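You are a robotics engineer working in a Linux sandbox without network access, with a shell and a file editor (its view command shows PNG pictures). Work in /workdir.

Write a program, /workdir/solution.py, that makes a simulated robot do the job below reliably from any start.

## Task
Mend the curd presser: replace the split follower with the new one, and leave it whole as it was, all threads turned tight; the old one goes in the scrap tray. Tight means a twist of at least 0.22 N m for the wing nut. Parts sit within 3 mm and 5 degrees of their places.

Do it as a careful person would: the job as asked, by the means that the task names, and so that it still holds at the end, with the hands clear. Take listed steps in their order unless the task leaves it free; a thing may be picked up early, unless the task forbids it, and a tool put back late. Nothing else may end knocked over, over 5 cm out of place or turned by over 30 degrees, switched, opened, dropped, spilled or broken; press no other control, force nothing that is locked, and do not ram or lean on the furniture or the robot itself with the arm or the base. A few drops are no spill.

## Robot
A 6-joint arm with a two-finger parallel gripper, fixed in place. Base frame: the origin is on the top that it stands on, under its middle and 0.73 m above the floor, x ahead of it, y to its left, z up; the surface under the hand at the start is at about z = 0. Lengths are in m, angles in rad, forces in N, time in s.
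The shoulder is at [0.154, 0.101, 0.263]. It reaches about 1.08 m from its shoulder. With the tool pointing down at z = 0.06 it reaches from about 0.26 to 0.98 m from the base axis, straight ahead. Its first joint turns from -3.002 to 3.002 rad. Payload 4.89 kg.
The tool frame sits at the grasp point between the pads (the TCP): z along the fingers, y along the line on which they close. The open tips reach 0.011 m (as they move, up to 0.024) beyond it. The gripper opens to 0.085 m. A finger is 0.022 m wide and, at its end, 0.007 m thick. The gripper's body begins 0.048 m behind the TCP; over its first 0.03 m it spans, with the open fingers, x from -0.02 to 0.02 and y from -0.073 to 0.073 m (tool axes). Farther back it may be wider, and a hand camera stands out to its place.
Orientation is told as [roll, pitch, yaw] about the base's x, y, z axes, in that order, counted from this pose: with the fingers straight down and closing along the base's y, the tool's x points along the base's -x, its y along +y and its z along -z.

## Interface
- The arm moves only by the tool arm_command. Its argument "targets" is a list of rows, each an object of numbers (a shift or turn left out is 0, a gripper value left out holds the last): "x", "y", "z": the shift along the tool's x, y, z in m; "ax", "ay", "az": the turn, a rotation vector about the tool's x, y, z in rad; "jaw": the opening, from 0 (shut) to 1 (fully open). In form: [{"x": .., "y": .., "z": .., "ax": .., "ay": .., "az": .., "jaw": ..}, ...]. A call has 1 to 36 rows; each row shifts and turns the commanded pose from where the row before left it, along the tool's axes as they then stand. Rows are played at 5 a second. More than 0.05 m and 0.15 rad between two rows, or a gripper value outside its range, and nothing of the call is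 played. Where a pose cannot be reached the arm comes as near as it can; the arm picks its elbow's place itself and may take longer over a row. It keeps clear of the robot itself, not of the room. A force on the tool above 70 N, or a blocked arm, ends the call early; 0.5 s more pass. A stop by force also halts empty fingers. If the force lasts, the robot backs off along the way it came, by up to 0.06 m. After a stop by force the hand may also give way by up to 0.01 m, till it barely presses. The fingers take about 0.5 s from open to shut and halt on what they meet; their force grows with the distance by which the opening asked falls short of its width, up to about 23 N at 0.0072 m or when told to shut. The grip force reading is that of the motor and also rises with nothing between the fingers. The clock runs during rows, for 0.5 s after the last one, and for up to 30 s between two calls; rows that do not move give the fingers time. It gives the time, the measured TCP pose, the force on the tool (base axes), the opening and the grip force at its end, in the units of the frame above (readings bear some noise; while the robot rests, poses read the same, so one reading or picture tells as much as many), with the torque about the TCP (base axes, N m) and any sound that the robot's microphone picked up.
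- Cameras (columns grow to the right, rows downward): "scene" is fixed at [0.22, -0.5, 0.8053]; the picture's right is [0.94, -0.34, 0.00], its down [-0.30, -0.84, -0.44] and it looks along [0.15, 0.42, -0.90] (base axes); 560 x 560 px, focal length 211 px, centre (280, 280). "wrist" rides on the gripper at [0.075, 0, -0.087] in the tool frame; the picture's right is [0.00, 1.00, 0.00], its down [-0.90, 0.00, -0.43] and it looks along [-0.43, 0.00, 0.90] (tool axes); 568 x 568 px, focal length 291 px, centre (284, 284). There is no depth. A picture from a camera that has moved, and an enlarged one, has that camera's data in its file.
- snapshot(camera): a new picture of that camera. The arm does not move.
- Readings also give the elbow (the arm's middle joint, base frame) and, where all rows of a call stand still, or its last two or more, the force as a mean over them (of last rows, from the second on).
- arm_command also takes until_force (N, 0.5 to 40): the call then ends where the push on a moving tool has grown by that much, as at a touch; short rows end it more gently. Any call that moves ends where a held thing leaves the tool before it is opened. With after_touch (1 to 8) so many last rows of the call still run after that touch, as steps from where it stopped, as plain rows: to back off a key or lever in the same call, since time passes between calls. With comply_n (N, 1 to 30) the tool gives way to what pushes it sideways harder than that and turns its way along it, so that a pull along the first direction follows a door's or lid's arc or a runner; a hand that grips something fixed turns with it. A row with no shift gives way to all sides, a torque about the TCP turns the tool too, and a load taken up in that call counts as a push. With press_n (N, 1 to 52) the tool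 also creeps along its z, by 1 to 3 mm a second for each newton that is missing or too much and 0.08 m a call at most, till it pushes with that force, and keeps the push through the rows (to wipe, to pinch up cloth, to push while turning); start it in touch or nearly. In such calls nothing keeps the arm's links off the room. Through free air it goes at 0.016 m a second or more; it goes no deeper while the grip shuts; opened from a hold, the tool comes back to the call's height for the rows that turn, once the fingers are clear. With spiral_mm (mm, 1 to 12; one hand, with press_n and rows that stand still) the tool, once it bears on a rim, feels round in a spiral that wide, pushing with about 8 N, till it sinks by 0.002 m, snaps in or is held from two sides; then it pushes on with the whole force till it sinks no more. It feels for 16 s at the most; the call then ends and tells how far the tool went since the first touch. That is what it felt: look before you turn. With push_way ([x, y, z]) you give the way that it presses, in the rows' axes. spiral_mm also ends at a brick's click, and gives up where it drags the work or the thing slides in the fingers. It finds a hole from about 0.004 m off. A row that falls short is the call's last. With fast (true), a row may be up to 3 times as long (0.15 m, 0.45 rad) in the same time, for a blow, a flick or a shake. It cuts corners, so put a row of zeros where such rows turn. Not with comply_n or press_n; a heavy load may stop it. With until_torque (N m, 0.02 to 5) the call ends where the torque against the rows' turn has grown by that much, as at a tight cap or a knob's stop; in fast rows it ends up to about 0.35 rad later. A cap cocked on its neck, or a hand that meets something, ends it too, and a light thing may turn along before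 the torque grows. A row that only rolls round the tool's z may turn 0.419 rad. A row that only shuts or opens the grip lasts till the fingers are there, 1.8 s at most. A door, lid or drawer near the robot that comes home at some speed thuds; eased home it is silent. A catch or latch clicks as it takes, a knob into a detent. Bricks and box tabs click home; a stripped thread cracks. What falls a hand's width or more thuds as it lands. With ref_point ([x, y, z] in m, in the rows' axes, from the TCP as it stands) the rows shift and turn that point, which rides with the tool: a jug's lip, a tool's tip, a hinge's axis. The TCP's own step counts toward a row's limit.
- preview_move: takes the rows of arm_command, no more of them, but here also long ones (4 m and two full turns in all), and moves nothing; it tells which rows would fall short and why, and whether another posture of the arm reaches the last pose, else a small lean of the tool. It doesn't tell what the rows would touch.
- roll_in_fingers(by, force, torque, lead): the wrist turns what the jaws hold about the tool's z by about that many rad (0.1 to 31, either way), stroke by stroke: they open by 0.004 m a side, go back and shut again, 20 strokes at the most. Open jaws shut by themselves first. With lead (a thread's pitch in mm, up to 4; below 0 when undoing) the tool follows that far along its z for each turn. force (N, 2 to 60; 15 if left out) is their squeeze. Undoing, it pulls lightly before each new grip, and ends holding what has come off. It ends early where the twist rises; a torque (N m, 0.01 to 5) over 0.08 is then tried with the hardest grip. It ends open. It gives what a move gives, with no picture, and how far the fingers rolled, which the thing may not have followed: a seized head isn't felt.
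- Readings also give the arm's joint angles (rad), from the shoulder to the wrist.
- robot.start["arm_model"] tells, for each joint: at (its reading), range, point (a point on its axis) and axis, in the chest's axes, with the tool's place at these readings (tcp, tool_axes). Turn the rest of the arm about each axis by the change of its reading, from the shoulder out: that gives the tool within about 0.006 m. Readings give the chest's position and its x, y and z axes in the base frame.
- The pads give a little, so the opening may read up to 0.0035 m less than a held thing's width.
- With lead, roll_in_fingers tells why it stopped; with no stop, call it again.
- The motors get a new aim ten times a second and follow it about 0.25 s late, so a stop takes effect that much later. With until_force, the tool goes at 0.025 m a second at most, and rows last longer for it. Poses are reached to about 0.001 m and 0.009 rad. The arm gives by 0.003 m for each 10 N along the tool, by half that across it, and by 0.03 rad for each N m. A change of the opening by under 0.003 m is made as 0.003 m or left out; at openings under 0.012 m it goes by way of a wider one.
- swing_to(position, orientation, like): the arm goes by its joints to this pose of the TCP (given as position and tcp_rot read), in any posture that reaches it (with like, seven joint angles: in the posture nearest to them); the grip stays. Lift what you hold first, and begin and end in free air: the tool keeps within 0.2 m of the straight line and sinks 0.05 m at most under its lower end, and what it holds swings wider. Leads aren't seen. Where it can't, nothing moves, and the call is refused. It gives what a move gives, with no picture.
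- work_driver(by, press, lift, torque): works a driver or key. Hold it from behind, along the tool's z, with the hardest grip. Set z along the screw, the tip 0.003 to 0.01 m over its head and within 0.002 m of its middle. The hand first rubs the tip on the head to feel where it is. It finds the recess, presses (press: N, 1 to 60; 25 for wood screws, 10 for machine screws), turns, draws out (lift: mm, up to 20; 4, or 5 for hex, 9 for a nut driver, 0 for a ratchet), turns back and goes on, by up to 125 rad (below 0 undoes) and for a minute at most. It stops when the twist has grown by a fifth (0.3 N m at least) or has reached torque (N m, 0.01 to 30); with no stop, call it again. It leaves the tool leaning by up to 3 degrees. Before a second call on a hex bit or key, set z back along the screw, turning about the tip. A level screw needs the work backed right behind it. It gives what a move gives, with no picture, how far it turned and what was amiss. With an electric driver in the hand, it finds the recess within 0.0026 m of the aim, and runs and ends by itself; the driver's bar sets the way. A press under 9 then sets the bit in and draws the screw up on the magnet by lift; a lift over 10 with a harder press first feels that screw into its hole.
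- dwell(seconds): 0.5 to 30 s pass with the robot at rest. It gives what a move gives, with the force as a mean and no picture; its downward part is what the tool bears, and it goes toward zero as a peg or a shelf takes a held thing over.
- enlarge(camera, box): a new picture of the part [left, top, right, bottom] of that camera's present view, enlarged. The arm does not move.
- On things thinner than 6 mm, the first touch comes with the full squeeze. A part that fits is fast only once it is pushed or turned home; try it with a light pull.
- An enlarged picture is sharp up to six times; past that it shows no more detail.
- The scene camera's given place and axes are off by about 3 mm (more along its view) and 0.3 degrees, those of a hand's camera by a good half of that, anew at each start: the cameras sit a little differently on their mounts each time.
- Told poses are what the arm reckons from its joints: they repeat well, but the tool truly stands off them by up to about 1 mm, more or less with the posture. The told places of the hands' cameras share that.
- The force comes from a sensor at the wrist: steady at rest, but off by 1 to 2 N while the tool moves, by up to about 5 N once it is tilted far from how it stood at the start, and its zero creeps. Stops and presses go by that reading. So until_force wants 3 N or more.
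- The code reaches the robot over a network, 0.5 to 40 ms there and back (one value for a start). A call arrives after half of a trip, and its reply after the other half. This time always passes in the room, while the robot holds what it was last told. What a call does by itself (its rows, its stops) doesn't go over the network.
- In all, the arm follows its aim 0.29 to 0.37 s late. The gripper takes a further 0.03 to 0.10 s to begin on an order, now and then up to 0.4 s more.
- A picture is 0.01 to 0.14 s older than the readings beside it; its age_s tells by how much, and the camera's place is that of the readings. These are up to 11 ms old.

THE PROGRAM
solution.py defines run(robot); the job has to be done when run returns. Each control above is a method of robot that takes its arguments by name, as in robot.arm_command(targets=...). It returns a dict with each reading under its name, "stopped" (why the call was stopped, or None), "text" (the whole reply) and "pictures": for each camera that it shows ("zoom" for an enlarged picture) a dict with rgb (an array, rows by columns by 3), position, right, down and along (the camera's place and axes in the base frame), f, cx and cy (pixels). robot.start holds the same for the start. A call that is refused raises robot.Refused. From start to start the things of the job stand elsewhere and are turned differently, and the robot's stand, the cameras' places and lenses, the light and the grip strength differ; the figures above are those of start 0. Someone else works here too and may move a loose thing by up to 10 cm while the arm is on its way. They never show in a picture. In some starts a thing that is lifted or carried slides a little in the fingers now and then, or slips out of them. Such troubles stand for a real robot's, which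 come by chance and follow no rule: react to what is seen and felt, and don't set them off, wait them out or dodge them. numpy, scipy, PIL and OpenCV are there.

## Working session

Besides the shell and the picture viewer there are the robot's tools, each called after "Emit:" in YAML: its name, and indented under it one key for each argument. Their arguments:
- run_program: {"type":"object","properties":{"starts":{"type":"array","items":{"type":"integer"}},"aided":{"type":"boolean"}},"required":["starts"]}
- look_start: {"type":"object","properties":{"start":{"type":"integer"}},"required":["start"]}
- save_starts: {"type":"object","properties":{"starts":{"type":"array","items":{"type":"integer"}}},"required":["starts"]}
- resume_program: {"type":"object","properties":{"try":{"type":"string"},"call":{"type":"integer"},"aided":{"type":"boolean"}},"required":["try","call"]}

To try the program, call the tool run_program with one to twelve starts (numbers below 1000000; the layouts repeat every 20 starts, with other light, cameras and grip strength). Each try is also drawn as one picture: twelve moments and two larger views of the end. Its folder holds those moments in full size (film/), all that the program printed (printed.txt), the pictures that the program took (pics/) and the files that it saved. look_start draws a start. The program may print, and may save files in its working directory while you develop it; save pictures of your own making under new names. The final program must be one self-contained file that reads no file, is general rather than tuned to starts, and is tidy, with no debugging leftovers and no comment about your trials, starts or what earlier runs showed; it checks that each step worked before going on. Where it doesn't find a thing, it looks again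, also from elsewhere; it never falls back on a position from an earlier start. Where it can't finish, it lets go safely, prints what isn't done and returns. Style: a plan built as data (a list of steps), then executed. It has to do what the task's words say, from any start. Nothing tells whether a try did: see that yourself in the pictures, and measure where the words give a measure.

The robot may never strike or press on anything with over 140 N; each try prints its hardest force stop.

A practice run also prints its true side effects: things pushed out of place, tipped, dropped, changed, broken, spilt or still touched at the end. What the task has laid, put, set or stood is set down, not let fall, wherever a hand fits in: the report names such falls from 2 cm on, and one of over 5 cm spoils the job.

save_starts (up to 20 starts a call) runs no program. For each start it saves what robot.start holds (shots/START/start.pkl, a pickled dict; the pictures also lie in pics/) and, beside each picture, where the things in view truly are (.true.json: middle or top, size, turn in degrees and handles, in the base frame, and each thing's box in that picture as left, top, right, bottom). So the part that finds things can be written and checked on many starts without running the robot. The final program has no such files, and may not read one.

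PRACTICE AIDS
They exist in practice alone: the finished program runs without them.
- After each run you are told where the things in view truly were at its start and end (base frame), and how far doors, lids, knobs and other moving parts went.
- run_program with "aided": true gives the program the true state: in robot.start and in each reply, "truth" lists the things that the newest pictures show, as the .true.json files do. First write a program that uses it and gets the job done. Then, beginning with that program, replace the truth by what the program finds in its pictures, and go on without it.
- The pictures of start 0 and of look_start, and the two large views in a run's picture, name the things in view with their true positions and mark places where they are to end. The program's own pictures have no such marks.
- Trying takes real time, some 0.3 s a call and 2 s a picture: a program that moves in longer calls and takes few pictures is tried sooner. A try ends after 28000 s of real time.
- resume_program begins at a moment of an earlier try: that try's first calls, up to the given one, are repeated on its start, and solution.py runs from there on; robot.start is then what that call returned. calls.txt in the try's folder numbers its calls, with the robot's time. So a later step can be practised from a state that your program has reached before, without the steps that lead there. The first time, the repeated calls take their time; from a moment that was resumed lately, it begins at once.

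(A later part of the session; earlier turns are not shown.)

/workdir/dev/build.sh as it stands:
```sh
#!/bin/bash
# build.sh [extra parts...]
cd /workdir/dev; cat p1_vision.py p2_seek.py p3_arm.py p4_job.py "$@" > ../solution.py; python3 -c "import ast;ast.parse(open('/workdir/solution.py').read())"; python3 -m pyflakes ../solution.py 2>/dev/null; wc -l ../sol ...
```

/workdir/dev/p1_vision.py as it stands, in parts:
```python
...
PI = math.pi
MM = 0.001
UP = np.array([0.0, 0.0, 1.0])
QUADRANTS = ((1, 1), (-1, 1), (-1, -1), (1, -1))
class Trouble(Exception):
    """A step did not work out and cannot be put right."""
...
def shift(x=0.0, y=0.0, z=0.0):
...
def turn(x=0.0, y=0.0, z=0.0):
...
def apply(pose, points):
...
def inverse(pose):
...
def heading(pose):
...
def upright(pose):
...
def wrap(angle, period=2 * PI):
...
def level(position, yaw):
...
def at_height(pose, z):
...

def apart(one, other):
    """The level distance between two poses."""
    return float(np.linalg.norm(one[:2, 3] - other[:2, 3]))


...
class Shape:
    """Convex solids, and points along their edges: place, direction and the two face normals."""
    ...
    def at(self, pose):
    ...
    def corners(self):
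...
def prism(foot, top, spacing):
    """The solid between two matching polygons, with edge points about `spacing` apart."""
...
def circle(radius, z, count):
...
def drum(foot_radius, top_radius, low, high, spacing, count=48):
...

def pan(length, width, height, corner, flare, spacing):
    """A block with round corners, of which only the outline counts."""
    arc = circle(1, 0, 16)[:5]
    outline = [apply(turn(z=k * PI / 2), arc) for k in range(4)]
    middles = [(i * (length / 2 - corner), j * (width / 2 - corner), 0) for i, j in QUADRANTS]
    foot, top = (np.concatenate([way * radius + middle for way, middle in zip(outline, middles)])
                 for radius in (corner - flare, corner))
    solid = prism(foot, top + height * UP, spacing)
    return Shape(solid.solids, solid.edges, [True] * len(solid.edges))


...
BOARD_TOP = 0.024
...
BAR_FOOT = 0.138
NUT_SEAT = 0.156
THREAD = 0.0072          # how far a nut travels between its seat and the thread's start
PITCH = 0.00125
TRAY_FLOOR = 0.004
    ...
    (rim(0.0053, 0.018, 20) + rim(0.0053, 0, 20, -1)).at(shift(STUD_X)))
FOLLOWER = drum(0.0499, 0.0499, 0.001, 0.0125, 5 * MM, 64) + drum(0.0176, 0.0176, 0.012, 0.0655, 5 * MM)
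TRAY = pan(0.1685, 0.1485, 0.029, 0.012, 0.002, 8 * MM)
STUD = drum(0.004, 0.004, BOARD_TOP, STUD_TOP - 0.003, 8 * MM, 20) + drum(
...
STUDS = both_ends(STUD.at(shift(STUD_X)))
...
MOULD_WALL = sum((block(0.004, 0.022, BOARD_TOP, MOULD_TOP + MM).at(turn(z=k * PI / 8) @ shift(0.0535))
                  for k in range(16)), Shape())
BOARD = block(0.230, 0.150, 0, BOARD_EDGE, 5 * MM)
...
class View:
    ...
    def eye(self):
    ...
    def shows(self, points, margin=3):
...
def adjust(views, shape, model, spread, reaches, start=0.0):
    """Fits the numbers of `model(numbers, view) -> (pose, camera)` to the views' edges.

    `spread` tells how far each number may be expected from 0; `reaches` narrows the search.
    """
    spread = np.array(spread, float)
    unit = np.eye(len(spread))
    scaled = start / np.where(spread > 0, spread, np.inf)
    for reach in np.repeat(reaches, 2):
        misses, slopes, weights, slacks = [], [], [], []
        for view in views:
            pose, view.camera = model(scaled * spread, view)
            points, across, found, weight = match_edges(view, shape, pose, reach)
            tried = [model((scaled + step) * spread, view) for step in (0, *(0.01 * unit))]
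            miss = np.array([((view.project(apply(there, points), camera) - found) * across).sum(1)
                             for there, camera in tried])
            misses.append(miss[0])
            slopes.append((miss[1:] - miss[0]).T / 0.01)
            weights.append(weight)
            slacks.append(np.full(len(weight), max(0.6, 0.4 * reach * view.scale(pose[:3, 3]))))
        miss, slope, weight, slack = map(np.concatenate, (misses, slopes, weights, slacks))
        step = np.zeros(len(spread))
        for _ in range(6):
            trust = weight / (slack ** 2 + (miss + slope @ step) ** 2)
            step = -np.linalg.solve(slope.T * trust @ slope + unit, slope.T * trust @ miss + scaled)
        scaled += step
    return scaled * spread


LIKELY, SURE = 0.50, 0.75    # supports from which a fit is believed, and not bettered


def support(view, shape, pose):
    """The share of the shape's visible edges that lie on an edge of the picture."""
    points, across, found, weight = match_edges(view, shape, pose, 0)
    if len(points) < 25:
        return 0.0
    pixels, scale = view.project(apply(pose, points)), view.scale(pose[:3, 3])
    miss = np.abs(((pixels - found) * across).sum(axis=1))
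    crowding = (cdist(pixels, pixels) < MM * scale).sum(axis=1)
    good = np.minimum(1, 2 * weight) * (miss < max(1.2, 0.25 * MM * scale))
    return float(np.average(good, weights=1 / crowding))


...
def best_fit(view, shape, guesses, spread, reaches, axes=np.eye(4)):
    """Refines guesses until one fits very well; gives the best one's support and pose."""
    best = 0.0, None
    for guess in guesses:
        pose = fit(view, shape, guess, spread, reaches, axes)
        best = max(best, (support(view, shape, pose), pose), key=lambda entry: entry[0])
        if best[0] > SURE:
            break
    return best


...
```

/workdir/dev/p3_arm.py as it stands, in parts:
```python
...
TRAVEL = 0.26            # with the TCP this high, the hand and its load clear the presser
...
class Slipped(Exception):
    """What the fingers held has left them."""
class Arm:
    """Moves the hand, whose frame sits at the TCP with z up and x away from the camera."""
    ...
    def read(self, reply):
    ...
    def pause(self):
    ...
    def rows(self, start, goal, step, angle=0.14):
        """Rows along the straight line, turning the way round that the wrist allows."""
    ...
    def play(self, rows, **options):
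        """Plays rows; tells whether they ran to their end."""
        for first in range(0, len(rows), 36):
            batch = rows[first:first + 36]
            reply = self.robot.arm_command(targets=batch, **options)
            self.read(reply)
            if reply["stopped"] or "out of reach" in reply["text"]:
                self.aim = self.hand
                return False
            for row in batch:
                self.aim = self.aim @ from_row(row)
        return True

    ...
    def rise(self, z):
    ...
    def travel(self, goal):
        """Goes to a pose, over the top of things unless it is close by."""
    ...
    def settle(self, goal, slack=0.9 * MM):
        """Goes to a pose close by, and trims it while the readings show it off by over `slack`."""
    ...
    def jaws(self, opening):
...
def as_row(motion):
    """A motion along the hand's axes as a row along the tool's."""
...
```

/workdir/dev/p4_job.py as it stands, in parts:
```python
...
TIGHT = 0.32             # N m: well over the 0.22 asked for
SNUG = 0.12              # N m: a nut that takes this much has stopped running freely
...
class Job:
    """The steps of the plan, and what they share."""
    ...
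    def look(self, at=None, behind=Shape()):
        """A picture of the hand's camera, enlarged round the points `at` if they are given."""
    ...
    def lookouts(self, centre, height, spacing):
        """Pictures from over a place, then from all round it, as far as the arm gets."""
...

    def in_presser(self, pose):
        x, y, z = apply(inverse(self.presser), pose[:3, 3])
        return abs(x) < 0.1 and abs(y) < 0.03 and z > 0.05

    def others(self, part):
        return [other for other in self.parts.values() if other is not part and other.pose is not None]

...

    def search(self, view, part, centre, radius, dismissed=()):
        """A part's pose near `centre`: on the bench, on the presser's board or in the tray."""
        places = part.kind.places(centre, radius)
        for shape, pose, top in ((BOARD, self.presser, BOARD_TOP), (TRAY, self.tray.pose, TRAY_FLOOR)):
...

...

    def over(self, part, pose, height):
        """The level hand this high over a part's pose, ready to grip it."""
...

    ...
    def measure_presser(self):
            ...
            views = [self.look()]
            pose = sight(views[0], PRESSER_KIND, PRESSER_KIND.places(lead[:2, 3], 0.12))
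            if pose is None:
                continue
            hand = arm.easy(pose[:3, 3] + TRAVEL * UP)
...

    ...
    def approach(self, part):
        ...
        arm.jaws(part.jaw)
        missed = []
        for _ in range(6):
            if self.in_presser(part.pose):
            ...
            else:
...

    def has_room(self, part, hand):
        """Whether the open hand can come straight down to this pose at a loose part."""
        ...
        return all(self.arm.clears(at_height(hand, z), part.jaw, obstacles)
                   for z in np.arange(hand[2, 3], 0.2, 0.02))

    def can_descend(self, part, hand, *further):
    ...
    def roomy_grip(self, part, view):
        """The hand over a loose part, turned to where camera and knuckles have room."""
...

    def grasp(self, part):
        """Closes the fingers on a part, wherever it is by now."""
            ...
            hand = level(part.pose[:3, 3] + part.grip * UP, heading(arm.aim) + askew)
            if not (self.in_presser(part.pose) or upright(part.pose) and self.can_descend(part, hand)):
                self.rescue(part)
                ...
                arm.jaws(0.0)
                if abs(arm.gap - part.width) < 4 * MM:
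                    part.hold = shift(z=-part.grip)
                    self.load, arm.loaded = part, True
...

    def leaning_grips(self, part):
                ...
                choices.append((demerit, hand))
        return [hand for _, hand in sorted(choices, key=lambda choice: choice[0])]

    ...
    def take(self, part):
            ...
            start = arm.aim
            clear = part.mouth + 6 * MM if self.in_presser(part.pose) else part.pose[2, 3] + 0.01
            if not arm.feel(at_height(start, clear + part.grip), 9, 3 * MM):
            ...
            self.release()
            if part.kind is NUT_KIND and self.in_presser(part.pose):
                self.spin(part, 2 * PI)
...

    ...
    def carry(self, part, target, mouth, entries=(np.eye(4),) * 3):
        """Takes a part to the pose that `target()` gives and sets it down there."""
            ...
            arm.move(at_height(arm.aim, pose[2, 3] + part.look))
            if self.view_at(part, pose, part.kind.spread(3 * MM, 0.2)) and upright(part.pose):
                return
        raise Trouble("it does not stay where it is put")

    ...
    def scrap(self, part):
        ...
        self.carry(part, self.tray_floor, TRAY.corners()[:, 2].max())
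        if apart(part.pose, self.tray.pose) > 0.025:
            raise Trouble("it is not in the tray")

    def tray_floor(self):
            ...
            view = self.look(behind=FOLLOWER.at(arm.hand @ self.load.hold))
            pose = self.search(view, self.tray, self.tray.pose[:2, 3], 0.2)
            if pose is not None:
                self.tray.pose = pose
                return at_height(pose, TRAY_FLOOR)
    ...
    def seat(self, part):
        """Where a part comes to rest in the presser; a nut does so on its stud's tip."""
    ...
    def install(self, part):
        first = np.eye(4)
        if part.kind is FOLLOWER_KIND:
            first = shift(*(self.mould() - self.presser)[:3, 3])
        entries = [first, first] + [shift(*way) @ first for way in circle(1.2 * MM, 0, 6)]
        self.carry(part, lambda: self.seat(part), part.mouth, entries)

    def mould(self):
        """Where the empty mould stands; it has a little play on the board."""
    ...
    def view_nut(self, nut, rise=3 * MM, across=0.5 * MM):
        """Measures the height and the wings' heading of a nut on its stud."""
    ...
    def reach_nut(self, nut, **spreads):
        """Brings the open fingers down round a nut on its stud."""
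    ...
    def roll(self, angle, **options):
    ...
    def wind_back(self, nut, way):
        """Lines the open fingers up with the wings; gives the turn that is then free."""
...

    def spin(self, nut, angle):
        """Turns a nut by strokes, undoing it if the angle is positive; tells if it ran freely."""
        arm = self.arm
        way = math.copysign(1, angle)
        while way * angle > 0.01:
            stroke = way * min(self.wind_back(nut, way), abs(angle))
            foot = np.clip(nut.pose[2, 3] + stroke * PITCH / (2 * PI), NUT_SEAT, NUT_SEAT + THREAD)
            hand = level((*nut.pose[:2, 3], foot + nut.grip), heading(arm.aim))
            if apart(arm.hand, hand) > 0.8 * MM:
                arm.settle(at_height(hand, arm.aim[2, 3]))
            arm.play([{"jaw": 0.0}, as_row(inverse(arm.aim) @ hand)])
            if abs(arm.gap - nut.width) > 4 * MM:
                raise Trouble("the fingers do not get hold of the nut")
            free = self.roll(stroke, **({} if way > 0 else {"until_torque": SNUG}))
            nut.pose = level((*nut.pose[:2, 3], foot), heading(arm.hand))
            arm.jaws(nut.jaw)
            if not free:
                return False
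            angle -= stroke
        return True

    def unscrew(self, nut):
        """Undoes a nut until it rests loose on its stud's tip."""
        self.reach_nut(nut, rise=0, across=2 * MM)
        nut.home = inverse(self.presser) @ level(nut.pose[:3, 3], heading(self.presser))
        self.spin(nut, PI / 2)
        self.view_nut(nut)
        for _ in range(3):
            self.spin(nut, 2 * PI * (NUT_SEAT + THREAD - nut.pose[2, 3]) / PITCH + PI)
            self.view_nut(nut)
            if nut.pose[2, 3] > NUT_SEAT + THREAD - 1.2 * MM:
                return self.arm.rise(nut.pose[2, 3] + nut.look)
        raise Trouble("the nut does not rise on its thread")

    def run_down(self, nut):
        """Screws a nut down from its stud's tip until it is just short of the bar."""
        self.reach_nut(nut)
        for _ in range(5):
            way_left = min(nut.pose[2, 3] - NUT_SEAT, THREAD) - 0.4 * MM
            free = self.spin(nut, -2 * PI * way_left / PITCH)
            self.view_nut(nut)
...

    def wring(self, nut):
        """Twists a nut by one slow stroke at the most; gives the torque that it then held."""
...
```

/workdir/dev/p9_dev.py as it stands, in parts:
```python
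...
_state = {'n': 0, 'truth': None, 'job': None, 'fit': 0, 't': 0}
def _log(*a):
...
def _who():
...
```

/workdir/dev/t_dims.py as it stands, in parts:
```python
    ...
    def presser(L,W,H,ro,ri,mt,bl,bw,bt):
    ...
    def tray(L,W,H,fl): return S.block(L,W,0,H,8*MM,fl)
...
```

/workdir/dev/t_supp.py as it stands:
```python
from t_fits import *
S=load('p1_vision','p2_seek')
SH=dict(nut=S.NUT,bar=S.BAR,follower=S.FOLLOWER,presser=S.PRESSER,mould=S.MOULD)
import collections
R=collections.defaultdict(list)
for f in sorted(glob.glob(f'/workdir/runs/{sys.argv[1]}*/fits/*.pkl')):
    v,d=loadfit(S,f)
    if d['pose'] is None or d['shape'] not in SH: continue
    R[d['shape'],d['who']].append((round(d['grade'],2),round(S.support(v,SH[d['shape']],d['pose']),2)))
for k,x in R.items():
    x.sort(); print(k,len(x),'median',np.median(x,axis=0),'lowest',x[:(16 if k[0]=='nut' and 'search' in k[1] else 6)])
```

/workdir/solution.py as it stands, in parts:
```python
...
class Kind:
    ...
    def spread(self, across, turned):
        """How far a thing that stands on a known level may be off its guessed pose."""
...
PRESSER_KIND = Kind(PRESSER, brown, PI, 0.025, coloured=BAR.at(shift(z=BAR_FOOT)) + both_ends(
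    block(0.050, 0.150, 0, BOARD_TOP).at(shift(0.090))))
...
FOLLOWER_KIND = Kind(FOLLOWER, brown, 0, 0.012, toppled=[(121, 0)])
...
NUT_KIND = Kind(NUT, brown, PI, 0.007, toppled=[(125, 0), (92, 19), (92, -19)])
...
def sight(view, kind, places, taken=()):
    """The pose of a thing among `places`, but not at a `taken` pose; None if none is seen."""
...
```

```bash
cd /workdir && python3 - <<'EOF'
p='dev/p1_vision.py'; s=open(p).read()
s=s.replace("(miss < max(1.2, 0.25 * MM * scale))","(miss < np.clip(0.5 * MM * scale, 1.2, 2.5))")
s=s.replace('''def pan(length, width, height, corner, flare, spacing):
    """A block with round corners, of which only the outline counts."""
    arc = circle(1, 0, 16)[:5]
    outline = [apply(turn(z=k * PI / 2), arc) for k in range(4)]
''','''def smoothed(shape):
    """The shape with all its edges rounded, so that only its outline shows."""
    return Shape(shape.solids, shape.edges, [True] * len(shape.edges))


def pan(length, width, height, corner, flare, spacing):
    """A block with round corners that widens towards its top."""
    arc = circle(1, 0, 16)[:5]
    outline = [apply(turn(z=k * PI / 2), arc) for k in range(4)]
''')
s=s.replace('''    solid = prism(foot, top + height * UP, spacing)
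    return Shape(solid.solids, solid.edges, [True] * len(solid.edges))
''','''    return prism(foot, top + height * UP, spacing)
''')
s=s.replace("FOLLOWER = drum(0.0499, 0.0499, 0.001, 0.0125, 5 * MM, 64) + drum(0.0176, 0.0176, 0.012, 0.0655, 5 * MM)",
"FOLLOWER = smoothed(drum(0.0499, 0.0499, 0.001, 0.0125, 5 * MM, 64)\n                    + drum(0.0176, 0.0176, 0.012, 0.0655, 5 * MM))")
s=s.replace("TRAY = pan(0.1685, 0.1485, 0.029, 0.012, 0.002, 8 * MM)","TRAY = smoothed(pan(0.1685, 0.1485, 0.029, 0.012, 0.002, 8 * MM))")
s=s.replace("LIKELY, SURE = 0.50, 0.75","LIKELY, SURE = 0.50, 0.80")
open(p,'w').write(s)
EOF
cd dev; python3 t_supp.py 017 | cut -c1-260
```

```text
('presser', 'measure_presser.sight.best_fit') 8 median [0.69 0.7 ] lowest [(0.59, 0.6), (0.61, 0.6), (0.62, 0.64), (0.63, 0.65), (0.74, 0.75), (0.76, 0.78)]
('follower', 'search.sight.best_fit') 28 median [0.82 0.9 ] lowest [(0.29, 0.3), (0.63, 0.91), (0.64, 0.82), (0.64, 0.88), (0.65, 0.87), (0.67, 0.85)]
('nut', 'view_nut.view_at.best_fit') 124 median [0.96 0.98] lowest [(0.61, 0.61), (0.89, 0.91), (0.89, 0.95), (0.9, 0.91), (0.9, 0.92), (0.9, 0.93)]
('nut', 'approach.view_at.best_fit') 35 median [0.95 0.97] lowest [(0.0, 0.0), (0.11, 0.12), (0.22, 0.2), (0.24, 0.22), (0.27, 0.39), (0.29, 0.38)]
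('nut', 'lower.check_hold.best_fit') 28 median [0.98 0.99] lowest [(0.93, 0.94), (0.94, 0.95), (0.94, 0.97), (0.95, 0.97), (0.97, 0.98), (0.97, 0.98)]
('nut', 'carry.view_at.best_fit') 28 median [0.95 0.98] lowest [(0.86, 0.87), (0.89, 0.93), (0.9, 0.96), (0.93, 0.98), (0.93, 0.99), (0.94, 0.97)]
('bar', 'approach.view_at.best_fit') 15 median [0.9 0.9] lowest [(0.41, 0.41), (0.84, 0.84), (0.85, 0.85), (0.85, 0.85), (0.87, 0.87), (0.9, 0.9)]
('bar', 'lower.check_hold.best_fit') 15 median [0.91 0.91] lowest [(0.85, 0.85), (0.86, 0.86), (0.89, 0.89), (0.89, 0.89), (0.89, 0.89), (0.9, 0.9)]
('bar', 'carry.view_at.best_fit') 14 median [0.89 0.89] lowest [(0.77, 0.77), (0.86, 0.86), (0.87, 0.87), (0.87, 0.87), (0.88, 0.88), (0.88, 0.88)]
('follower', 'approach.view_at.best_fit') 15 median [0.66 0.87] lowest [(0.02, 0.03), (0.59, 0.8), (0.59, 0.88), (0.64, 0.86), (0.65, 0.79), (0.65, 0.87)]
('follower', 'lower.check_hold.best_fit') 14 median [0.77 0.95] lowest [(0.66, 0.89), (0.72, 0.97), (0.74, 0.91), (0.74, 0.96), (0.75, 0.95), (0.76, 0.89)]
('follower', 'carry.view_at.best_fit') 14 median [0.69 0.88] lowest [(0.56, 0.81), (0.6, 0.82), (0.62, 0.87), (0.62, 0.92), (0.63, 0.94), (0.64, 0.86)]
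('mould', 'install.mould.best_fit') 7 median [0.78 0.79] lowest [(0.72, 0.74), (0.74, 0.75), (0.76, 0.78), (0.78, 0.79), (0.8, 0.82), (0.82, 0.82)]
('bar', 'search.sight.best_fit') 10 median [0.78 0.78] lowest [(0.18, 0.18), (0.4, 0.38), (0.76, 0.76), (0.76, 0.76), (0.78, 0.78), (0.78, 0.78)]
('nut', 'search.sight.best_fit') 27 median [0.74 0.64] lowest [(0.19, 0.15), (0.23, 0.27), (0.24, 0.25), (0.27, 0.29), (0.46, 0.37), (0.46, 0.37), (0.49, 0.41), (0.51, 0.34), (0.57, 0.52), (0.57, 0.54), (0.58, 0.53), (0.61, 0.62), (0.72, 0.64), (0.74, 0.59), (
('bar', 'inspect.view_at.best_fit') 5 median [0.81 0.81] lowest [(0.77, 0.77), (0.81, 0.81), (0.81, 0.81), (0.83, 0.83), (0.85, 0.85)]
```

```bash
cd /workdir && python3 - <<'EOF'
p='dev/p4_job.py'; s=open(p).read()
def sub(a,b,new):
    global s
    i=s.index(a); j=s.index(b,i); s=s[:i]+new+s[j:]
def rep(a,b):
    global s
    assert a in s,a
    s=s.replace(a,b)

sub('    def in_presser(self, pose):','    def others(self','''    def seated(self, part):
        """Whether a part stands on its studs or in the mould."""
        return (upright(part.pose) and part.pose[2, 3] > 0.05
                and apart(part.pose, self.presser @ part.home) < 6 * MM)

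''')
sub('    def search(self, view','    def over(self','''    def screen(self, part):
        """The solids on the presser that may stand between the camera and a part."""
        shapes = [other.shape.at(other.pose) for other in self.others(part)
                  if self.seated(other) and not self.seated(part)]
        return sum(shapes, (STUDS + MOULD_WALL).at(self.presser))

    def search(self, view, part, centre, radius, dismissed=()):
        """A part's support and pose near a point on the bench, the board, the tray or the bar."""
        places = part.kind.places(centre, radius)
        for shape, pose, top in ((BOARD, self.presser, BOARD_TOP), (TRAY, self.tray.pose, TRAY_FLOOR)):
            if pose is not None and part is not self.tray:
                inside = np.abs(apply(inverse(pose), places)) < shape.corners().max(axis=0)
                places[inside[:, 0] & inside[:, 1], 2] = top
        if centre[2] > BAR_FOOT:
            places[:, 2] = NUT_SEAT
        taken = [other.pose for other in self.others(part)] + list(dismissed)
        return sight(view, part.kind, places, taken)

    def leads(self, view, part, centre, dismissed):
        """Supports and poses for a part: from the whole view, then from the presser enlarged."""
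        for radius in (0.03, 0.16, 0.45):
            yield self.search(view, part, centre, radius, dismissed)
        if part.kind is NUT_KIND:
            tiles = [(0.06 * i, 0.05 * j, BOARD_TOP) for i, j in QUADRANTS]
            for tile in apply(self.presser, tiles + [(-0.06, 0, NUT_SEAT), (0.06, 0, NUT_SEAT)]):
                if view.shows(tile[None])[0]:
                    close = self.look(tile + circle(0.065, 0, 8), self.screen(part))
                    yield self.search(close, part, tile, 0.07, dismissed)

    def find(self, part):
        """Looks for a part round where it was last seen; gives the picture that shows it."""
        centre = (self.presser if part.pose is None else part.pose)[:3, 3] * [1, 1, 0]
        for view in self.lookouts(centre, TRAVEL, 0.25):
            dismissed = []
            for grade, pose in self.leads(view, part, centre, dismissed):
                if grade > LIKELY:
                    part.pose = pose
                    if part is self.tray or self.view_at(part, pose):
                        return view
                    dismissed.append(pose)
        raise Trouble("it is nowhere to be seen")

    def view_at(self, part, guess, spread=None):
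        """Takes an enlarged picture of a part; tells whether it is near the guessed pose.

        With a `spread` the part can only be as far from the guess as that allows.
        """
        kind = part.kind
        view = self.look(apply(guess, part.shape.corners()), self.screen(part))
        turns = range(20) if kind is NUT_KIND and upright(guess) else [0]
        guesses = [guess @ turn(z=wrap(k * PI / 20, PI)) for k in turns]
        grade, pose = best_fit(view, part.shape, guesses, spread or kind.spread(3 * MM, 0.2),
                               kind.margin * np.array([0.4, 0.25, 0.15, 0.08]))
        if grade < SURE and spread is None:
            grade, pose = max((grade, pose), self.search(view, part, guess[:3, 3], 3 * kind.margin),
                              key=first)
        if grade > BELIEVED:
            part.pose = pose
        return grade > BELIEVED

''')
rep('''            for view in views:
                part.pose = self.search(view, part, self.presser[:2, 3], 0.5)
                if part.pose is not None:
                    break
''','''            for view in views:
                grade, pose = self.search(view, part, self.presser[:3, 3], 0.5)
                if grade > BELIEVED:
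                    part.pose = pose
                    break
''')
rep('''            pose = sight(views[0], PRESSER_KIND, PRESSER_KIND.places(lead[:2, 3], 0.12))
            if pose is None:
''','''            grade, pose = sight(views[0], PRESSER_KIND, PRESSER_KIND.places(lead[:2, 3], 0.12))
            if grade < LIKELY - 0.1:
''')
sub('        missed = []\n','    def has_room(','''        for _ in range(6):
            if self.seated(part):
                hand = self.over(part, part.pose, part.look)
            else:
                hand = self.roomy_grip(part, self.find(part))
                while not self.can_descend(part, hand):
                    if hand[2, 3] > TRAVEL:
                        return
                    hand = shift(z=0.03) @ hand
            arm.travel(hand)
            if self.view_at(part, part.pose):
                return
            part.pose = at_height(part.pose, 0.0)
        raise Trouble("it does not show where it should be")

''')
rep("for z in np.arange(hand[2, 3], 0.2, 0.02))","for z in np.arange(hand[2, 3], TRAVEL, 0.02))")
rep("if not (self.in_presser(part.pose) or upright","if not (self.seated(part) or upright")
rep("if self.in_presser(part.pose) else part.pose[2, 3] + 0.01","if self.seated(part) else part.pose[2, 3] + 0.01")
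rep("if part.kind is NUT_KIND and self.in_presser(part.pose):","if part.kind is NUT_KIND and self.seated(part):")
rep('''            if self.view_at(part, pose, part.kind.spread(3 * MM, 0.2)) and upright(part.pose):
                return
''','''            if self.view_at(part, pose) and upright(part.pose) and apart(part.pose, pose) < 6 * MM:
                return
''')
rep('''            pose = self.search(view, self.tray, self.tray.pose[:2, 3], 0.2)
            if pose is not None:
''','''            grade, pose = self.search(view, self.tray, self.tray.pose[:3, 3], 0.2)
            if grade > LIKELY:
''')
rep('''        if apart(part.pose, self.tray.pose) > 0.025:
            raise Trouble("it is not in the tray")
''','')
sub('''        first = np.eye(4)
''','''        self.carry(part, lambda: self.seat(part)''','''        middle = np.eye(4)
        if part.kind is FOLLOWER_KIND:
            middle = shift(*(self.mould() - self.presser)[:3, 3])
        entries = [middle, middle] + [shift(*way) @ middle for way in circle(1.2 * MM, 0, 6)]
''')
sub('    def spin(self, nut, angle):','    def wring(self','''    def spin(self, nut, angle):
        """Turns a nut by strokes, undoing it if the angle is positive; tells if it ran freely."""
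        arm = self.arm
        way = math.copysign(1, angle)
        misses = 0
        while way * angle > 0.01:
            stroke = way * min(self.wind_back(nut, way), abs(angle))
            foot = min(nut.pose[2, 3] + stroke * PITCH / (2 * PI), NUT_SEAT + THREAD)
            hand = level((*nut.pose[:2, 3], foot + nut.grip), heading(arm.aim))
            if apart(arm.hand, hand) > 0.8 * MM:
                arm.settle(at_height(hand, arm.aim[2, 3]))
            arm.play([{"jaw": 0.0}, as_row(inverse(arm.aim) @ hand)])
            free = self.holds(nut) and self.roll(stroke, **({} if way > 0 else {"until_torque": SNUG}))
            if self.holds(nut):
                nut.pose = level((*nut.pose[:2, 3], foot), heading(arm.hand))
                arm.jaws(nut.jaw)
                if not free:
                    return False
                angle -= stroke
            elif misses < 4:
                misses += 1
                self.reach_nut(nut)
            else:
                raise Trouble("the fingers do not keep hold of the nut")
        return True

    def unscrew(self, nut):
        """Undoes a nut until it rests loose on its stud's tip."""
        self.reach_nut(nut, rise=0, across=2 * MM)
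        nut.home = inverse(self.presser) @ level(nut.pose[:3, 3], heading(self.presser))
        self.spin(nut, PI / 2)
        self.view_nut(nut)
        for _ in range(3):
            self.spin(nut, 2 * PI * (NUT_SEAT + THREAD - nut.pose[2, 3]) / PITCH + PI)
            self.view_nut(nut)
            if nut.pose[2, 3] > NUT_SEAT + THREAD - 1.2 * MM:
                return self.arm.rise(nut.pose[2, 3] + nut.look)
        raise Trouble("the nut does not rise on its thread")

    def run_down(self, nut):
        """Screws a nut down from its stud's tip until it just touches the level bar."""
        self.reach_nut(nut)
        for _ in range(6):
            free = self.spin(nut, -2 * PI * min(nut.pose[2, 3] - NUT_SEAT, THREAD) / PITCH)
            self.view_nut(nut)
            if nut.pose[2, 3] < NUT_SEAT + (0.4 if free else 1.5) * MM:
                return self.arm.rise(nut.pose[2, 3] + nut.look)
            if not free:
                self.spin(nut, PI)
                self.view_nut(nut)
        raise Trouble("the nut does not run down its thread")

    def tighten(self, nut):
        """Turns a nut on until it bears on the bar, then in small steps until it is tight."""
        arm = self.arm
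        self.reach_nut(nut)
        for _ in range(8):
            if not self.spin(nut, -PI):
                self.view_nut(nut)
                torque = self.wring(nut)
                if torque >= TIGHT:
                    print(f"  it took {torque:.2f} N m")
                    return arm.rise(nut.pose[2, 3] + nut.look)
            self.view_nut(nut)
        raise Trouble("the nut does not come tight")

''')
rep('''                if abs(arm.gap - part.width) < 4 * MM:
''','''                if self.holds(part):
''')
rep('''    def grasp(self, part):''','''    def holds(self, part):
        return abs(self.arm.gap - part.width) < 4 * MM

    def grasp(self, part):''')
rep("sorted(choices, key=lambda choice: choice[0])","sorted(choices, key=first)")
open(p,'w').write(s)

p='dev/p1_vision.py'; s=open(p).read()
rep("LIKELY, SURE = 0.50, 0.80    # supports from which a fit is believed, and not bettered",
    "LIKELY, BELIEVED, SURE = 0.50, 0.62, 0.80    # grades of support")
rep("key=lambda entry: entry[0])","key=first)")
rep('''def apart(one, other):''','''def first(pair):
    return pair[0]


def apart(one, other):''')
open(p,'w').write(s)
p='dev/p3_arm.py'; s=open(p).read()
rep('''        for first in range(0, len(rows), 36):
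            batch = rows[first:first + 36]
''','''        for done in range(0, len(rows), 36):
            batch = rows[done:done + 36]
''')
open(p,'w').write(s)
EOF
cat > dev/x_drops.py <<'EOF'

# deliberate drops for practising the recovery
_DROP = dict(rate=0.022, kinds=None, rng=None, job=None, tell=False)
_Job_init = Job.__init__
def _init(self, robot):
    _Job_init(self, robot); _DROP['job'] = self
    _DROP['rng'] = np.random.default_rng(int(_time.time() * 1000) % 2**31)
Job.__init__ = _init
_play = Arm.play
def _dplay(self, rows, **options):
    job = _DROP['job']
    if self.loaded and not options and job.load is not None and 'x' in rows[0]:
        name = [n for n, p in job.parts.items() if p is job.load][0]
        rate = _DROP['rate'] * (_DROP['kinds'] or {}).get(name.split()[-1], 1)
        hits = np.nonzero(_DROP['rng'].random(len(rows)) < rate)[0]
        if len(hits):
            k = hits[0]
            part = [dict(r) for r in rows[:k + 2]]; part[k]['jaw'] = 0.85
            self.loaded = False
            _play(self, part)
            rel = apply(inverse(job.presser), self.hand[:3, 3]) * 1e3
            print(f"DROP {name} at rel {rel.round().tolist()} in {_who()}")
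            self.pause()
            self.loaded = True; _DROP['tell'] = name.split()[-1]
            self.aim = self.hand; self.loaded = False
            raise Slipped()
    return _play(self, rows, **options)
Arm.play = _dplay
_look = Job.look
def _dlook(self, *a, **k):
    v = _look(self, *a, **k)
    if _DROP['tell'] and _state['truth']:
        L = [t for t in _state['truth'] if _DROP['tell'] in t['name'] and 'centre' in t]
        _log('   LANDED', [(t['name'], (apply(inverse(self.presser), t['centre']) * 1e3).round().tolist(), 'foot', round(t['foot_top_z'][0] * 1e3), 'tilt', t['tilt']) for t in L])
        _DROP['tell'] = False
    return v
Job.look = _dlook
_print1 = print
def print(*a):
    if 'slipped' in str(a[0]) or 'DROP' in str(a[0]) or 'Not done' in str(a[0]): _log('##', *a)
    else: _print1(*a)
EOF
dev/build.sh p9_dev.py x_drops.py; grep -n "first" solution.py | head -20
```

```text
1610 ../solution.py
80:def first(pair):
414:        best = max(best, (support(view, shape, pose), pose), key=first)
667:        """The first joint's angle with the hand at this pose."""
977:                              key=first)
1042:        """Places on the bare bench beside the presser where a part can be laid, the best first."""
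1062:        """A free place, and the hand at it in the first of these stances that has room there."""
1149:        """Hands that can take a toppled or hemmed-in part, those that right it best first."""
1166:        return [hand for _, hand in sorted(choices, key=first)]
```

Emit:
run_program:
  starts: [12,14,16,18,19,6]
  aided: true

```text
start 12: the program ran to its end; ended at 390 s after 278 calls; force stops 0; side effects: none; picture: runs/018_start12/film.png
truly, at the start (base frame, m): curd mould middle [0.3, -0.52, 0.062], turned -90.0 degrees; new follower middle [0.326, -0.786, 0.033], turned -83.0 degrees; cross bar middle [0.3, -0.52, 0.147], turned -90.0 degrees; wing nut middle [0.3, -0.435, 0.166], turned -90.0 degrees; wing nut middle [0.3, -0.605, 0.166], turned -90.0 degrees; split follower middle [0.3, -0.52, 0.105], turned -90.0 degrees; scrap top [0.405, -0.25, 0.004], turned -90.0 degrees
truly, at the end (base frame, m): curd mould middle [0.3, -0.52, 0.062], turned -90.0 degrees; new follower middle [0.326, -0.786, 0.033], turned -83.0 degrees; cross bar middle [0.134, -0.625, 0.018], turned -102.0 degrees; wing nut middle [0.1, -0.517, 0.011], turned 108.0 degrees; wing nut middle [0.081, -0.598, 0.011], turned -104.0 degrees; split follower middle [0.3, -0.52, 0.105], turned -90.0 degrees; scrap top [0.405, -0.25, 0.004], turned -90.0 degrees
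[390s] Could not lay the cross bar aside: it is nowhere to be seen.
end at 389.5 calls 276

start 14: the program ran to its end; ended at 454 s after 331 calls; force stops 0; side effects: cp split was dropped, not set down; picture: runs/018_start14/film.png
truly, at the start (base frame, m): curd mould middle [0.3, -0.52, 0.062], turned -90.0 degrees; new follower middle [0.259, -0.803, 0.033], turned 82.0 degrees; cross bar middle [0.3, -0.52, 0.147], turned -90.0 degrees; wing nut middle [0.3, -0.605, 0.166], turned -90.0 degrees; split follower middle [0.3, -0.52, 0.105], turned -90.0 degrees; scrap top [0.405, -0.25, 0.004], turned -90.0 degrees
truly, at the end (base frame, m): curd mould middle [0.3, -0.52, 0.062], turned -90.0 degrees; new follower middle [0.259, -0.803, 0.033], turned 82.0 degrees; cross bar middle [0.13, -0.81, 0.009], turned -90.0 degrees; wing nut middle [0.13, -0.52, 0.011], turned 90.0 degrees; wing nut middle [0.084, -0.503, 0.009], turned 91.0 degrees; split follower middle [0.071, -0.59, 0.033], turned -80.0 degrees; scrap top [0.405, -0.25, 0.004], turned -90.0 degrees
[454s] Could not put the split follower in the scrap tray: the tray is out of sight.
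end at 453.6 calls 331

start 16: the program ran to its end; ended at 517 s after 377 calls; force stops 0; side effects: cp split was dropped, not set down; picture: runs/018_start16/film.png
truly, at the start (base frame, m): curd mould middle [0.3, -0.47, 0.062], turned -90.0 degrees; new follower middle [0.22, -0.672, 0.033], turned 91.0 degrees; cross bar middle [0.3, -0.47, 0.147], turned -90.0 degrees; wing nut middle [0.3, -0.385, 0.166], turned -90.0 degrees; wing nut middle [0.3, -0.555, 0.166], turned -90.0 degrees; split follower middle [0.3, -0.47, 0.105], turned -90.0 degrees; scrap top [0.405, -0.2, 0.004], turned -90.0 degrees
truly, at the end (base frame, m): curd mould middle [0.3, -0.47, 0.062], turned -90.0 degrees; new follower middle [0.22, -0.672, 0.033], turned 91.0 degrees; cross bar middle [0.101, -0.751, 0.009], turned -90.0 degrees; wing nut middle [0.13, -0.47, 0.011], turned -90.0 degrees; wing nut middle [0.13, -0.571, 0.011], turned -90.0 degrees; split follower middle [0.273, -0.151, 0.033], turned 160.0 degrees; scrap top [0.41, -0.199, 0.004], turned -91.0 degrees; scrap tray middle [0.41, -0.199, 0.015], turned -91.0 degrees
[517s] Could not put the split follower in the scrap tray: the tray is out of sight.
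end at 517.3 calls 377

start 18: the program ran to its end; ended at 1189 s after 946 calls; force stops 0; side effects: none; picture: runs/018_start18/film.png
truly, at the start (base frame, m): curd mould middle [0.3, -0.52, 0.062], turned -90.0 degrees; new follower middle [0.161, -0.732, 0.033], turned 147.0 degrees; cross bar middle [0.3, -0.52, 0.147], turned -90.0 degrees; wing nut middle [0.3, -0.435, 0.166], turned -90.0 degrees; wing nut middle [0.3, -0.605, 0.166], turned -90.0 degrees; split follower middle [0.3, -0.52, 0.105], turned -90.0 degrees; scrap top [0.405, -0.25, 0.004], turned -90.0 degrees; scrap tray middle [0.405, -0.25, 0.015], turned -90.0 degrees
truly, at the end (base frame, m): curd mould middle [0.3, -0.52, 0.061], turned -90.0 degrees; new follower middle [0.3, -0.521, 0.105], turned 149.0 degrees; cross bar middle [0.3, -0.519, 0.147], turned -89.0 degrees; wing nut middle [0.3, -0.435, 0.166], turned -44.0 degrees; wing nut middle [0.3, -0.605, 0.167], turned -5.0 degrees; split follower middle [0.407, -0.25, 0.037], turned -90.0 degrees; scrap top [0.405, -0.25, 0.004], turned -90.0 degrees; leaflet middle [0.501, -0.89, 0.133], turned -91.0 degrees
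[1139s]   it took 0.35 N m
[1172s]   it took 0.34 N m
end at 1189.2 calls 946

start 19: the program ran to its end; ended at 1320 s after 1083 calls; force stops 0; side effects: none; picture: runs/018_start19/film.png
truly, at the start (base frame, m): curd mould middle [0.3, -0.52, 0.062], turned -90.0 degrees; new follower middle [0.187, -0.71, 0.033], turned -114.0 degrees; cross bar middle [0.3, -0.52, 0.147], turned -90.0 degrees; wing nut middle [0.3, -0.435, 0.166], turned -90.0 degrees; wing nut middle [0.3, -0.605, 0.166], turned -90.0 degrees; split follower middle [0.3, -0.52, 0.105], turned -90.0 degrees; scrap top [0.405, -0.25, 0.004], turned -90.0 degrees
truly, at the end (base frame, m): curd mould middle [0.3, -0.52, 0.061], turned -90.0 degrees; new follower middle [0.3, -0.521, 0.105], turned -23.0 degrees; cross bar middle [0.299, -0.52, 0.147], turned -90.0 degrees; wing nut middle [0.3, -0.435, 0.166], turned -46.0 degrees; wing nut middle [0.3, -0.605, 0.167], turned -173.0 degrees; split follower middle [0.406, -0.25, 0.037], turned 99.0 degrees; scrap top [0.405, -0.25, 0.004], turned -90.0 degrees; leaflet middle [0.51, -0.821, 0.133], turned -88.0 degrees
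[1229s]   it took 0.33 N m
[1302s]   it took 0.37 N m
end at 1320.0 calls 1083

start 6: the program ran to its end; ended at 515 s after 384 calls; force stops 0; side effects: cp split was dropped, not set down; picture: runs/018_start6/film.png
truly, at the start (base frame, m): curd mould middle [0.57, 0.2, 0.062], turned 0.0 degrees; new follower middle [0.811, 0.202, 0.033], turned -72.0 degrees; cross bar middle [0.57, 0.2, 0.147], turned 0.0 degrees; wing nut middle [0.485, 0.2, 0.166], turned 0.0 degrees; wing nut middle [0.655, 0.2, 0.166], turned 0.0 degrees; split follower middle [0.57, 0.2, 0.105], turned 0.0 degrees; scrap top [0.3, 0.305, 0.004], turned 0.0 degrees
truly, at the end (base frame, m): curd mould middle [0.569, 0.2, 0.062], turned 0.0 degrees; new follower middle [0.811, 0.202, 0.033], turned -72.0 degrees; cross bar middle [0.861, 0.03, 0.009], turned 0.0 degrees; wing nut middle [0.569, 0.029, 0.011], turned 180.0 degrees; wing nut middle [0.67, 0.029, 0.011], turned -180.0 degrees; split follower middle [0.57, 0.2, 0.105], turned -48.0 degrees; scrap top [0.3, 0.305, 0.004], turned 0.0 degrees
[515s] Could not put the split follower in the scrap tray: the tray is out of sight.
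end at 514.7 calls 384
```

```bash
cd /workdir && for s in 12 14 16 18 19 6; do echo "== $s"; grep -E "DROP|LANDED|Could not|rescue.jaws" runs/018_start$s/log.txt | cut -c1-210; done
```

```text
== 12
## DROP cross bar at rel [145.0, -86.0, 259.0] in lower.travel.move
   LANDED [('cross bar', [105.0, -166.0, 18.0], 'foot', 0, 'tilt', 90)]
## Could not lay the cross bar aside: it is nowhere to be seen.
== 14
## DROP split follower at rel [-269.0, 107.0, 89.0] in lower.settle.move
   LANDED [('new follower', [283.0, -41.0, 33.0], 'foot', 0, 'tilt', 0), ('split follower', [-267.0, 108.0, 37.0], 'foot', 4, 'tilt', 0)]
## DROP split follower at rel [54.0, -90.0, 366.0] in set_down.travel.move
## Could not put the split follower in the scrap tray: the tray is out of sight.
== 16
## DROP split follower at rel [-271.0, 106.0, 168.0] in lower.travel.move
   LANDED [('new follower', [202.0, -80.0, 33.0], 'foot', 0, 'tilt', 0), ('split follower', [-266.0, 117.0, 37.0], 'foot', 4, 'tilt', 0)]
## DROP split follower at rel [-266.0, 117.0, 117.0] in travel.rise.move
   LANDED [('new follower', [202.0, -80.0, 33.0], 'foot', 0, 'tilt', 0), ('split follower', [-266.0, 118.0, 37.0], 'foot', 4, 'tilt', 0)]
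## DROP split follower at rel [-134.0, 23.0, 318.0] in free_places.travel.move
## Could not put the split follower in the scrap tray: the tray is out of sight.
== 18
## DROP near nut at rel [-84.0, 0.0, 259.0] in travel.rise.move
   LANDED [('wing nut', [-85.0, -1.0, 174.0], 'foot', 163, 'tilt', 0), ('wing nut', [85.0, -0.0, 166.0], 'foot', 156, 'tilt', 0)]
## DROP near nut at rel [0.0, -170.0, 164.0] in lower.travel.move
   LANDED [('wing nut', [-0.0, -171.0, 11.0], 'foot', 0, 'tilt', 0), ('wing nut', [85.0, -0.0, 166.0], 'foot', 156, 'tilt', 0)]
## DROP cross bar at rel [-0.0, 0.0, 259.0] in travel.rise.move
   LANDED [('cross bar', [0.0, 0.0, 147.0], 'foot', 138, 'tilt', 0)]
## DROP far nut at rel [85.0, 0.0, 260.0] in lower.travel.move
   LANDED [('wing nut', [-0.0, -171.0, 11.0], 'foot', 0, 'tilt', 0), ('wing nut', [154.0, -102.0, 8.0], 'foot', -6, 'tilt', 125)]
498 t644.8 grasp.rescue.jaws n1 p 202.8 -680.7 25.5 r 0 -523 2184 j7 2.69 F[-0.9, 0.1, -1.6] Tz-0.08 g42.0  
518 t670.7 grasp.rescue.jaws n1 p 223.2 -722.2 25.3 r -2 260 -1428 j7 -0.09 F[-1.4, -0.2, -1.2] Tz-0.06 g42.0  
## DROP far nut at rel [214.0, -75.0, 69.0] in grasp.rescue.move
   LANDED [('wing nut', [-0.0, -171.0, 11.0], 'foot', 0, 'tilt', 0), ('wing nut', [208.0, -77.0, 8.0], 'foot', -6, 'tilt', 125)]
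539 t695.8 grasp.rescue.jaws n1 p 224.1 -732.8 25.2 r 1 265 -1400 j7 -0.12 F[-0.8, -0.3, -0.9] Tz-0.05 g42.0  
## DROP far nut at rel [225.0, -74.0, 140.0] in travel.rise.move
   LANDED [('wing nut', [-0.0, -171.0, 11.0], 'foot', 0, 'tilt', 0), ('wing nut', [226.0, -74.0, 8.0], 'foot', -6, 'tilt', 125)]
560 t718.4 grasp.rescue.jaws n1 p 228.0 -751.0 25.1 r -2 260 -1333 j7 -0.17 F[-0.3, -0.6, -0.5] Tz-0.02 g42.0  
595 t759.2 grasp.rescue.jaws n1 p 131.0 -727.6 25.3 r 0 262 -1551 j7 -0.10 F[-1.1, -0.2, -1.6] Tz-0.05 g42.0  
## DROP far nut at rel [181.0, -170.0, 94.0] in set_down.travel.move
   LANDED [('wing nut', [-0.0, -171.0, 11.0], 'foot', 0, 'tilt', 0), ('wing nut', [100.0, -174.0, 9.0], 'foot', -7, 'tilt', 90)]
637 t797.9 grasp.rescue.jaws n1 p 122.5 -616.3 26.4 r 0 -267 -750 j7 -1.01 F[-0.5, -1.0, 3.2] Tz0.02 g4.0  
638 t798.9 grasp.rescue.jaws n1 p 122.5 -616.0 25.5 r 0 -267 -750 j7 -1.01 F[0.2, -0.2, 0.0] Tz0.03 g51.2  
== 19
## DROP far nut at rel [90.0, -170.0, 117.0] in lower.travel.move
   LANDED [('wing nut', [-0.0, -170.0, 11.0], 'foot', 0, 'tilt', 0), ('wing nut', [89.0, -169.0, 11.0], 'foot', 0, 'tilt', 0)]
259 t378.5 grasp.rescue.jaws n1 p 113.8 -667.9 23.5 r 2 0 3096 j7 1.50 F[0.0, 0.1, 0.3] Tz0.01 g41.6  
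## DROP far nut at rel [24.0, -48.0, 376.0] in set_down.travel.move
   LANDED [('wing nut', [-0.0, -170.0, 11.0], 'foot', 0, 'tilt', 0), ('wing nut', [3.0, -299.0, 8.0], 'foot', -6, 'tilt', 125)]
358 t427.1 grasp.rescue.jaws n1 p 0.6 -534.4 28.7 r 10 -793 1875 j7 2.77 F[0.2, 0.3, 8.4] Tz0.01 g10.7  
## DROP far nut at rel [83.0, -187.0, 260.0] in lower.travel.move
   LANDED [('wing nut', [-0.0, -170.0, 11.0], 'foot', 0, 'tilt', 0), ('wing nut', [78.0, -197.0, 11.0], 'foot', 0, 'tilt', 0)]
## DROP split follower at rel [-154.0, 127.0, 260.0] in tray_floor.travel.move
   LANDED [('new follower', [190.0, -113.0, 33.0], 'foot', 0, 'tilt', 0), ('split follower', [-113.0, 315.0, 32.0], 'foot', -39, 'tilt', 121)]
508 t613.5 grasp.rescue.jaws n1 p 597.6 -403.8 34.3 r 2 -794 -456 j7 -0.39 F[2.2, -0.6, 1.4] Tz-0.1 g35.3  
## DROP cross bar at rel [181.0, -260.0, 236.0] in travel.rise.move
   LANDED [('cross bar', [180.0, -256.0, 9.0], 'foot', 0, 'tilt', 0)]
## DROP far nut at rel [87.0, -98.0, 260.0] in lower.travel.move
   LANDED [('wing nut', [-0.0, -170.0, 11.0], 'foot', 0, 'tilt', 0), ('wing nut', [91.0, -97.0, 11.0], 'foot', 0, 'tilt', 0)]
698 t831.0 grasp.rescue.jaws n1 p 201.3 -611.9 22.9 r -2 2 30 j7 -1.59 F[0.2, 0.4, -0.2] Tz-0.01 g41.6  
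## DROP near nut at rel [-1.0, -170.0, 186.0] in travel.rise.move
   LANDED [('wing nut', [-2.0, -170.0, 11.0], 'foot', 0, 'tilt', 0), ('wing nut', [85.0, 0.0, 167.0], 'foot', 156, 'tilt', 0)]
## DROP near nut at rel [-2.0, -170.0, 210.0] in travel.rise.move
   LANDED [('wing nut', [-2.0, -170.0, 11.0], 'foot', 0, 'tilt', 0), ('wing nut', [85.0, 0.0, 167.0], 'foot', 156, 'tilt', 0)]
== 6
## DROP far nut at rel [95.0, -122.0, 259.0] in lower.travel.move
   LANDED [('wing nut', [-1.0, -171.0, 11.0], 'foot', 0, 'tilt', 0), ('wing nut', [54.0, -275.0, 9.0], 'foot', -7, 'tilt', 90)]
236 t350.3 grasp.rescue.jaws n1 p 614.5 -70.0 25.3 r -2 -789 -480 j7 0.12 F[2.0, -1.7, 0.5] Tz0.11 g0.0  
237 t351.6 grasp.rescue.jaws n1 p 614.5 -70.0 25.2 r -2 -789 -480 j7 0.12 F[1.9, -1.8, 0.5] Tz0.12 g51.3  
## DROP far nut at rel [100.0, -170.0, 117.0] in lower.travel.move
   LANDED [('wing nut', [-1.0, -171.0, 11.0], 'foot', 0, 'tilt', 0), ('wing nut', [99.0, -170.0, 11.0], 'foot', 0, 'tilt', 0)]
## DROP split follower at rel [-271.0, 104.0, 98.0] in lower.travel.move
   LANDED [('new follower', [241.0, 2.0, 33.0], 'foot', 0, 'tilt', 0), ('split follower', [-273.0, 97.0, 37.0], 'foot', 4, 'tilt', 0)]
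## DROP split follower at rel [21.0, -38.0, 397.0] in set_down.travel.move
## Could not put the split follower in the scrap tray: the tray is out of sight.
```

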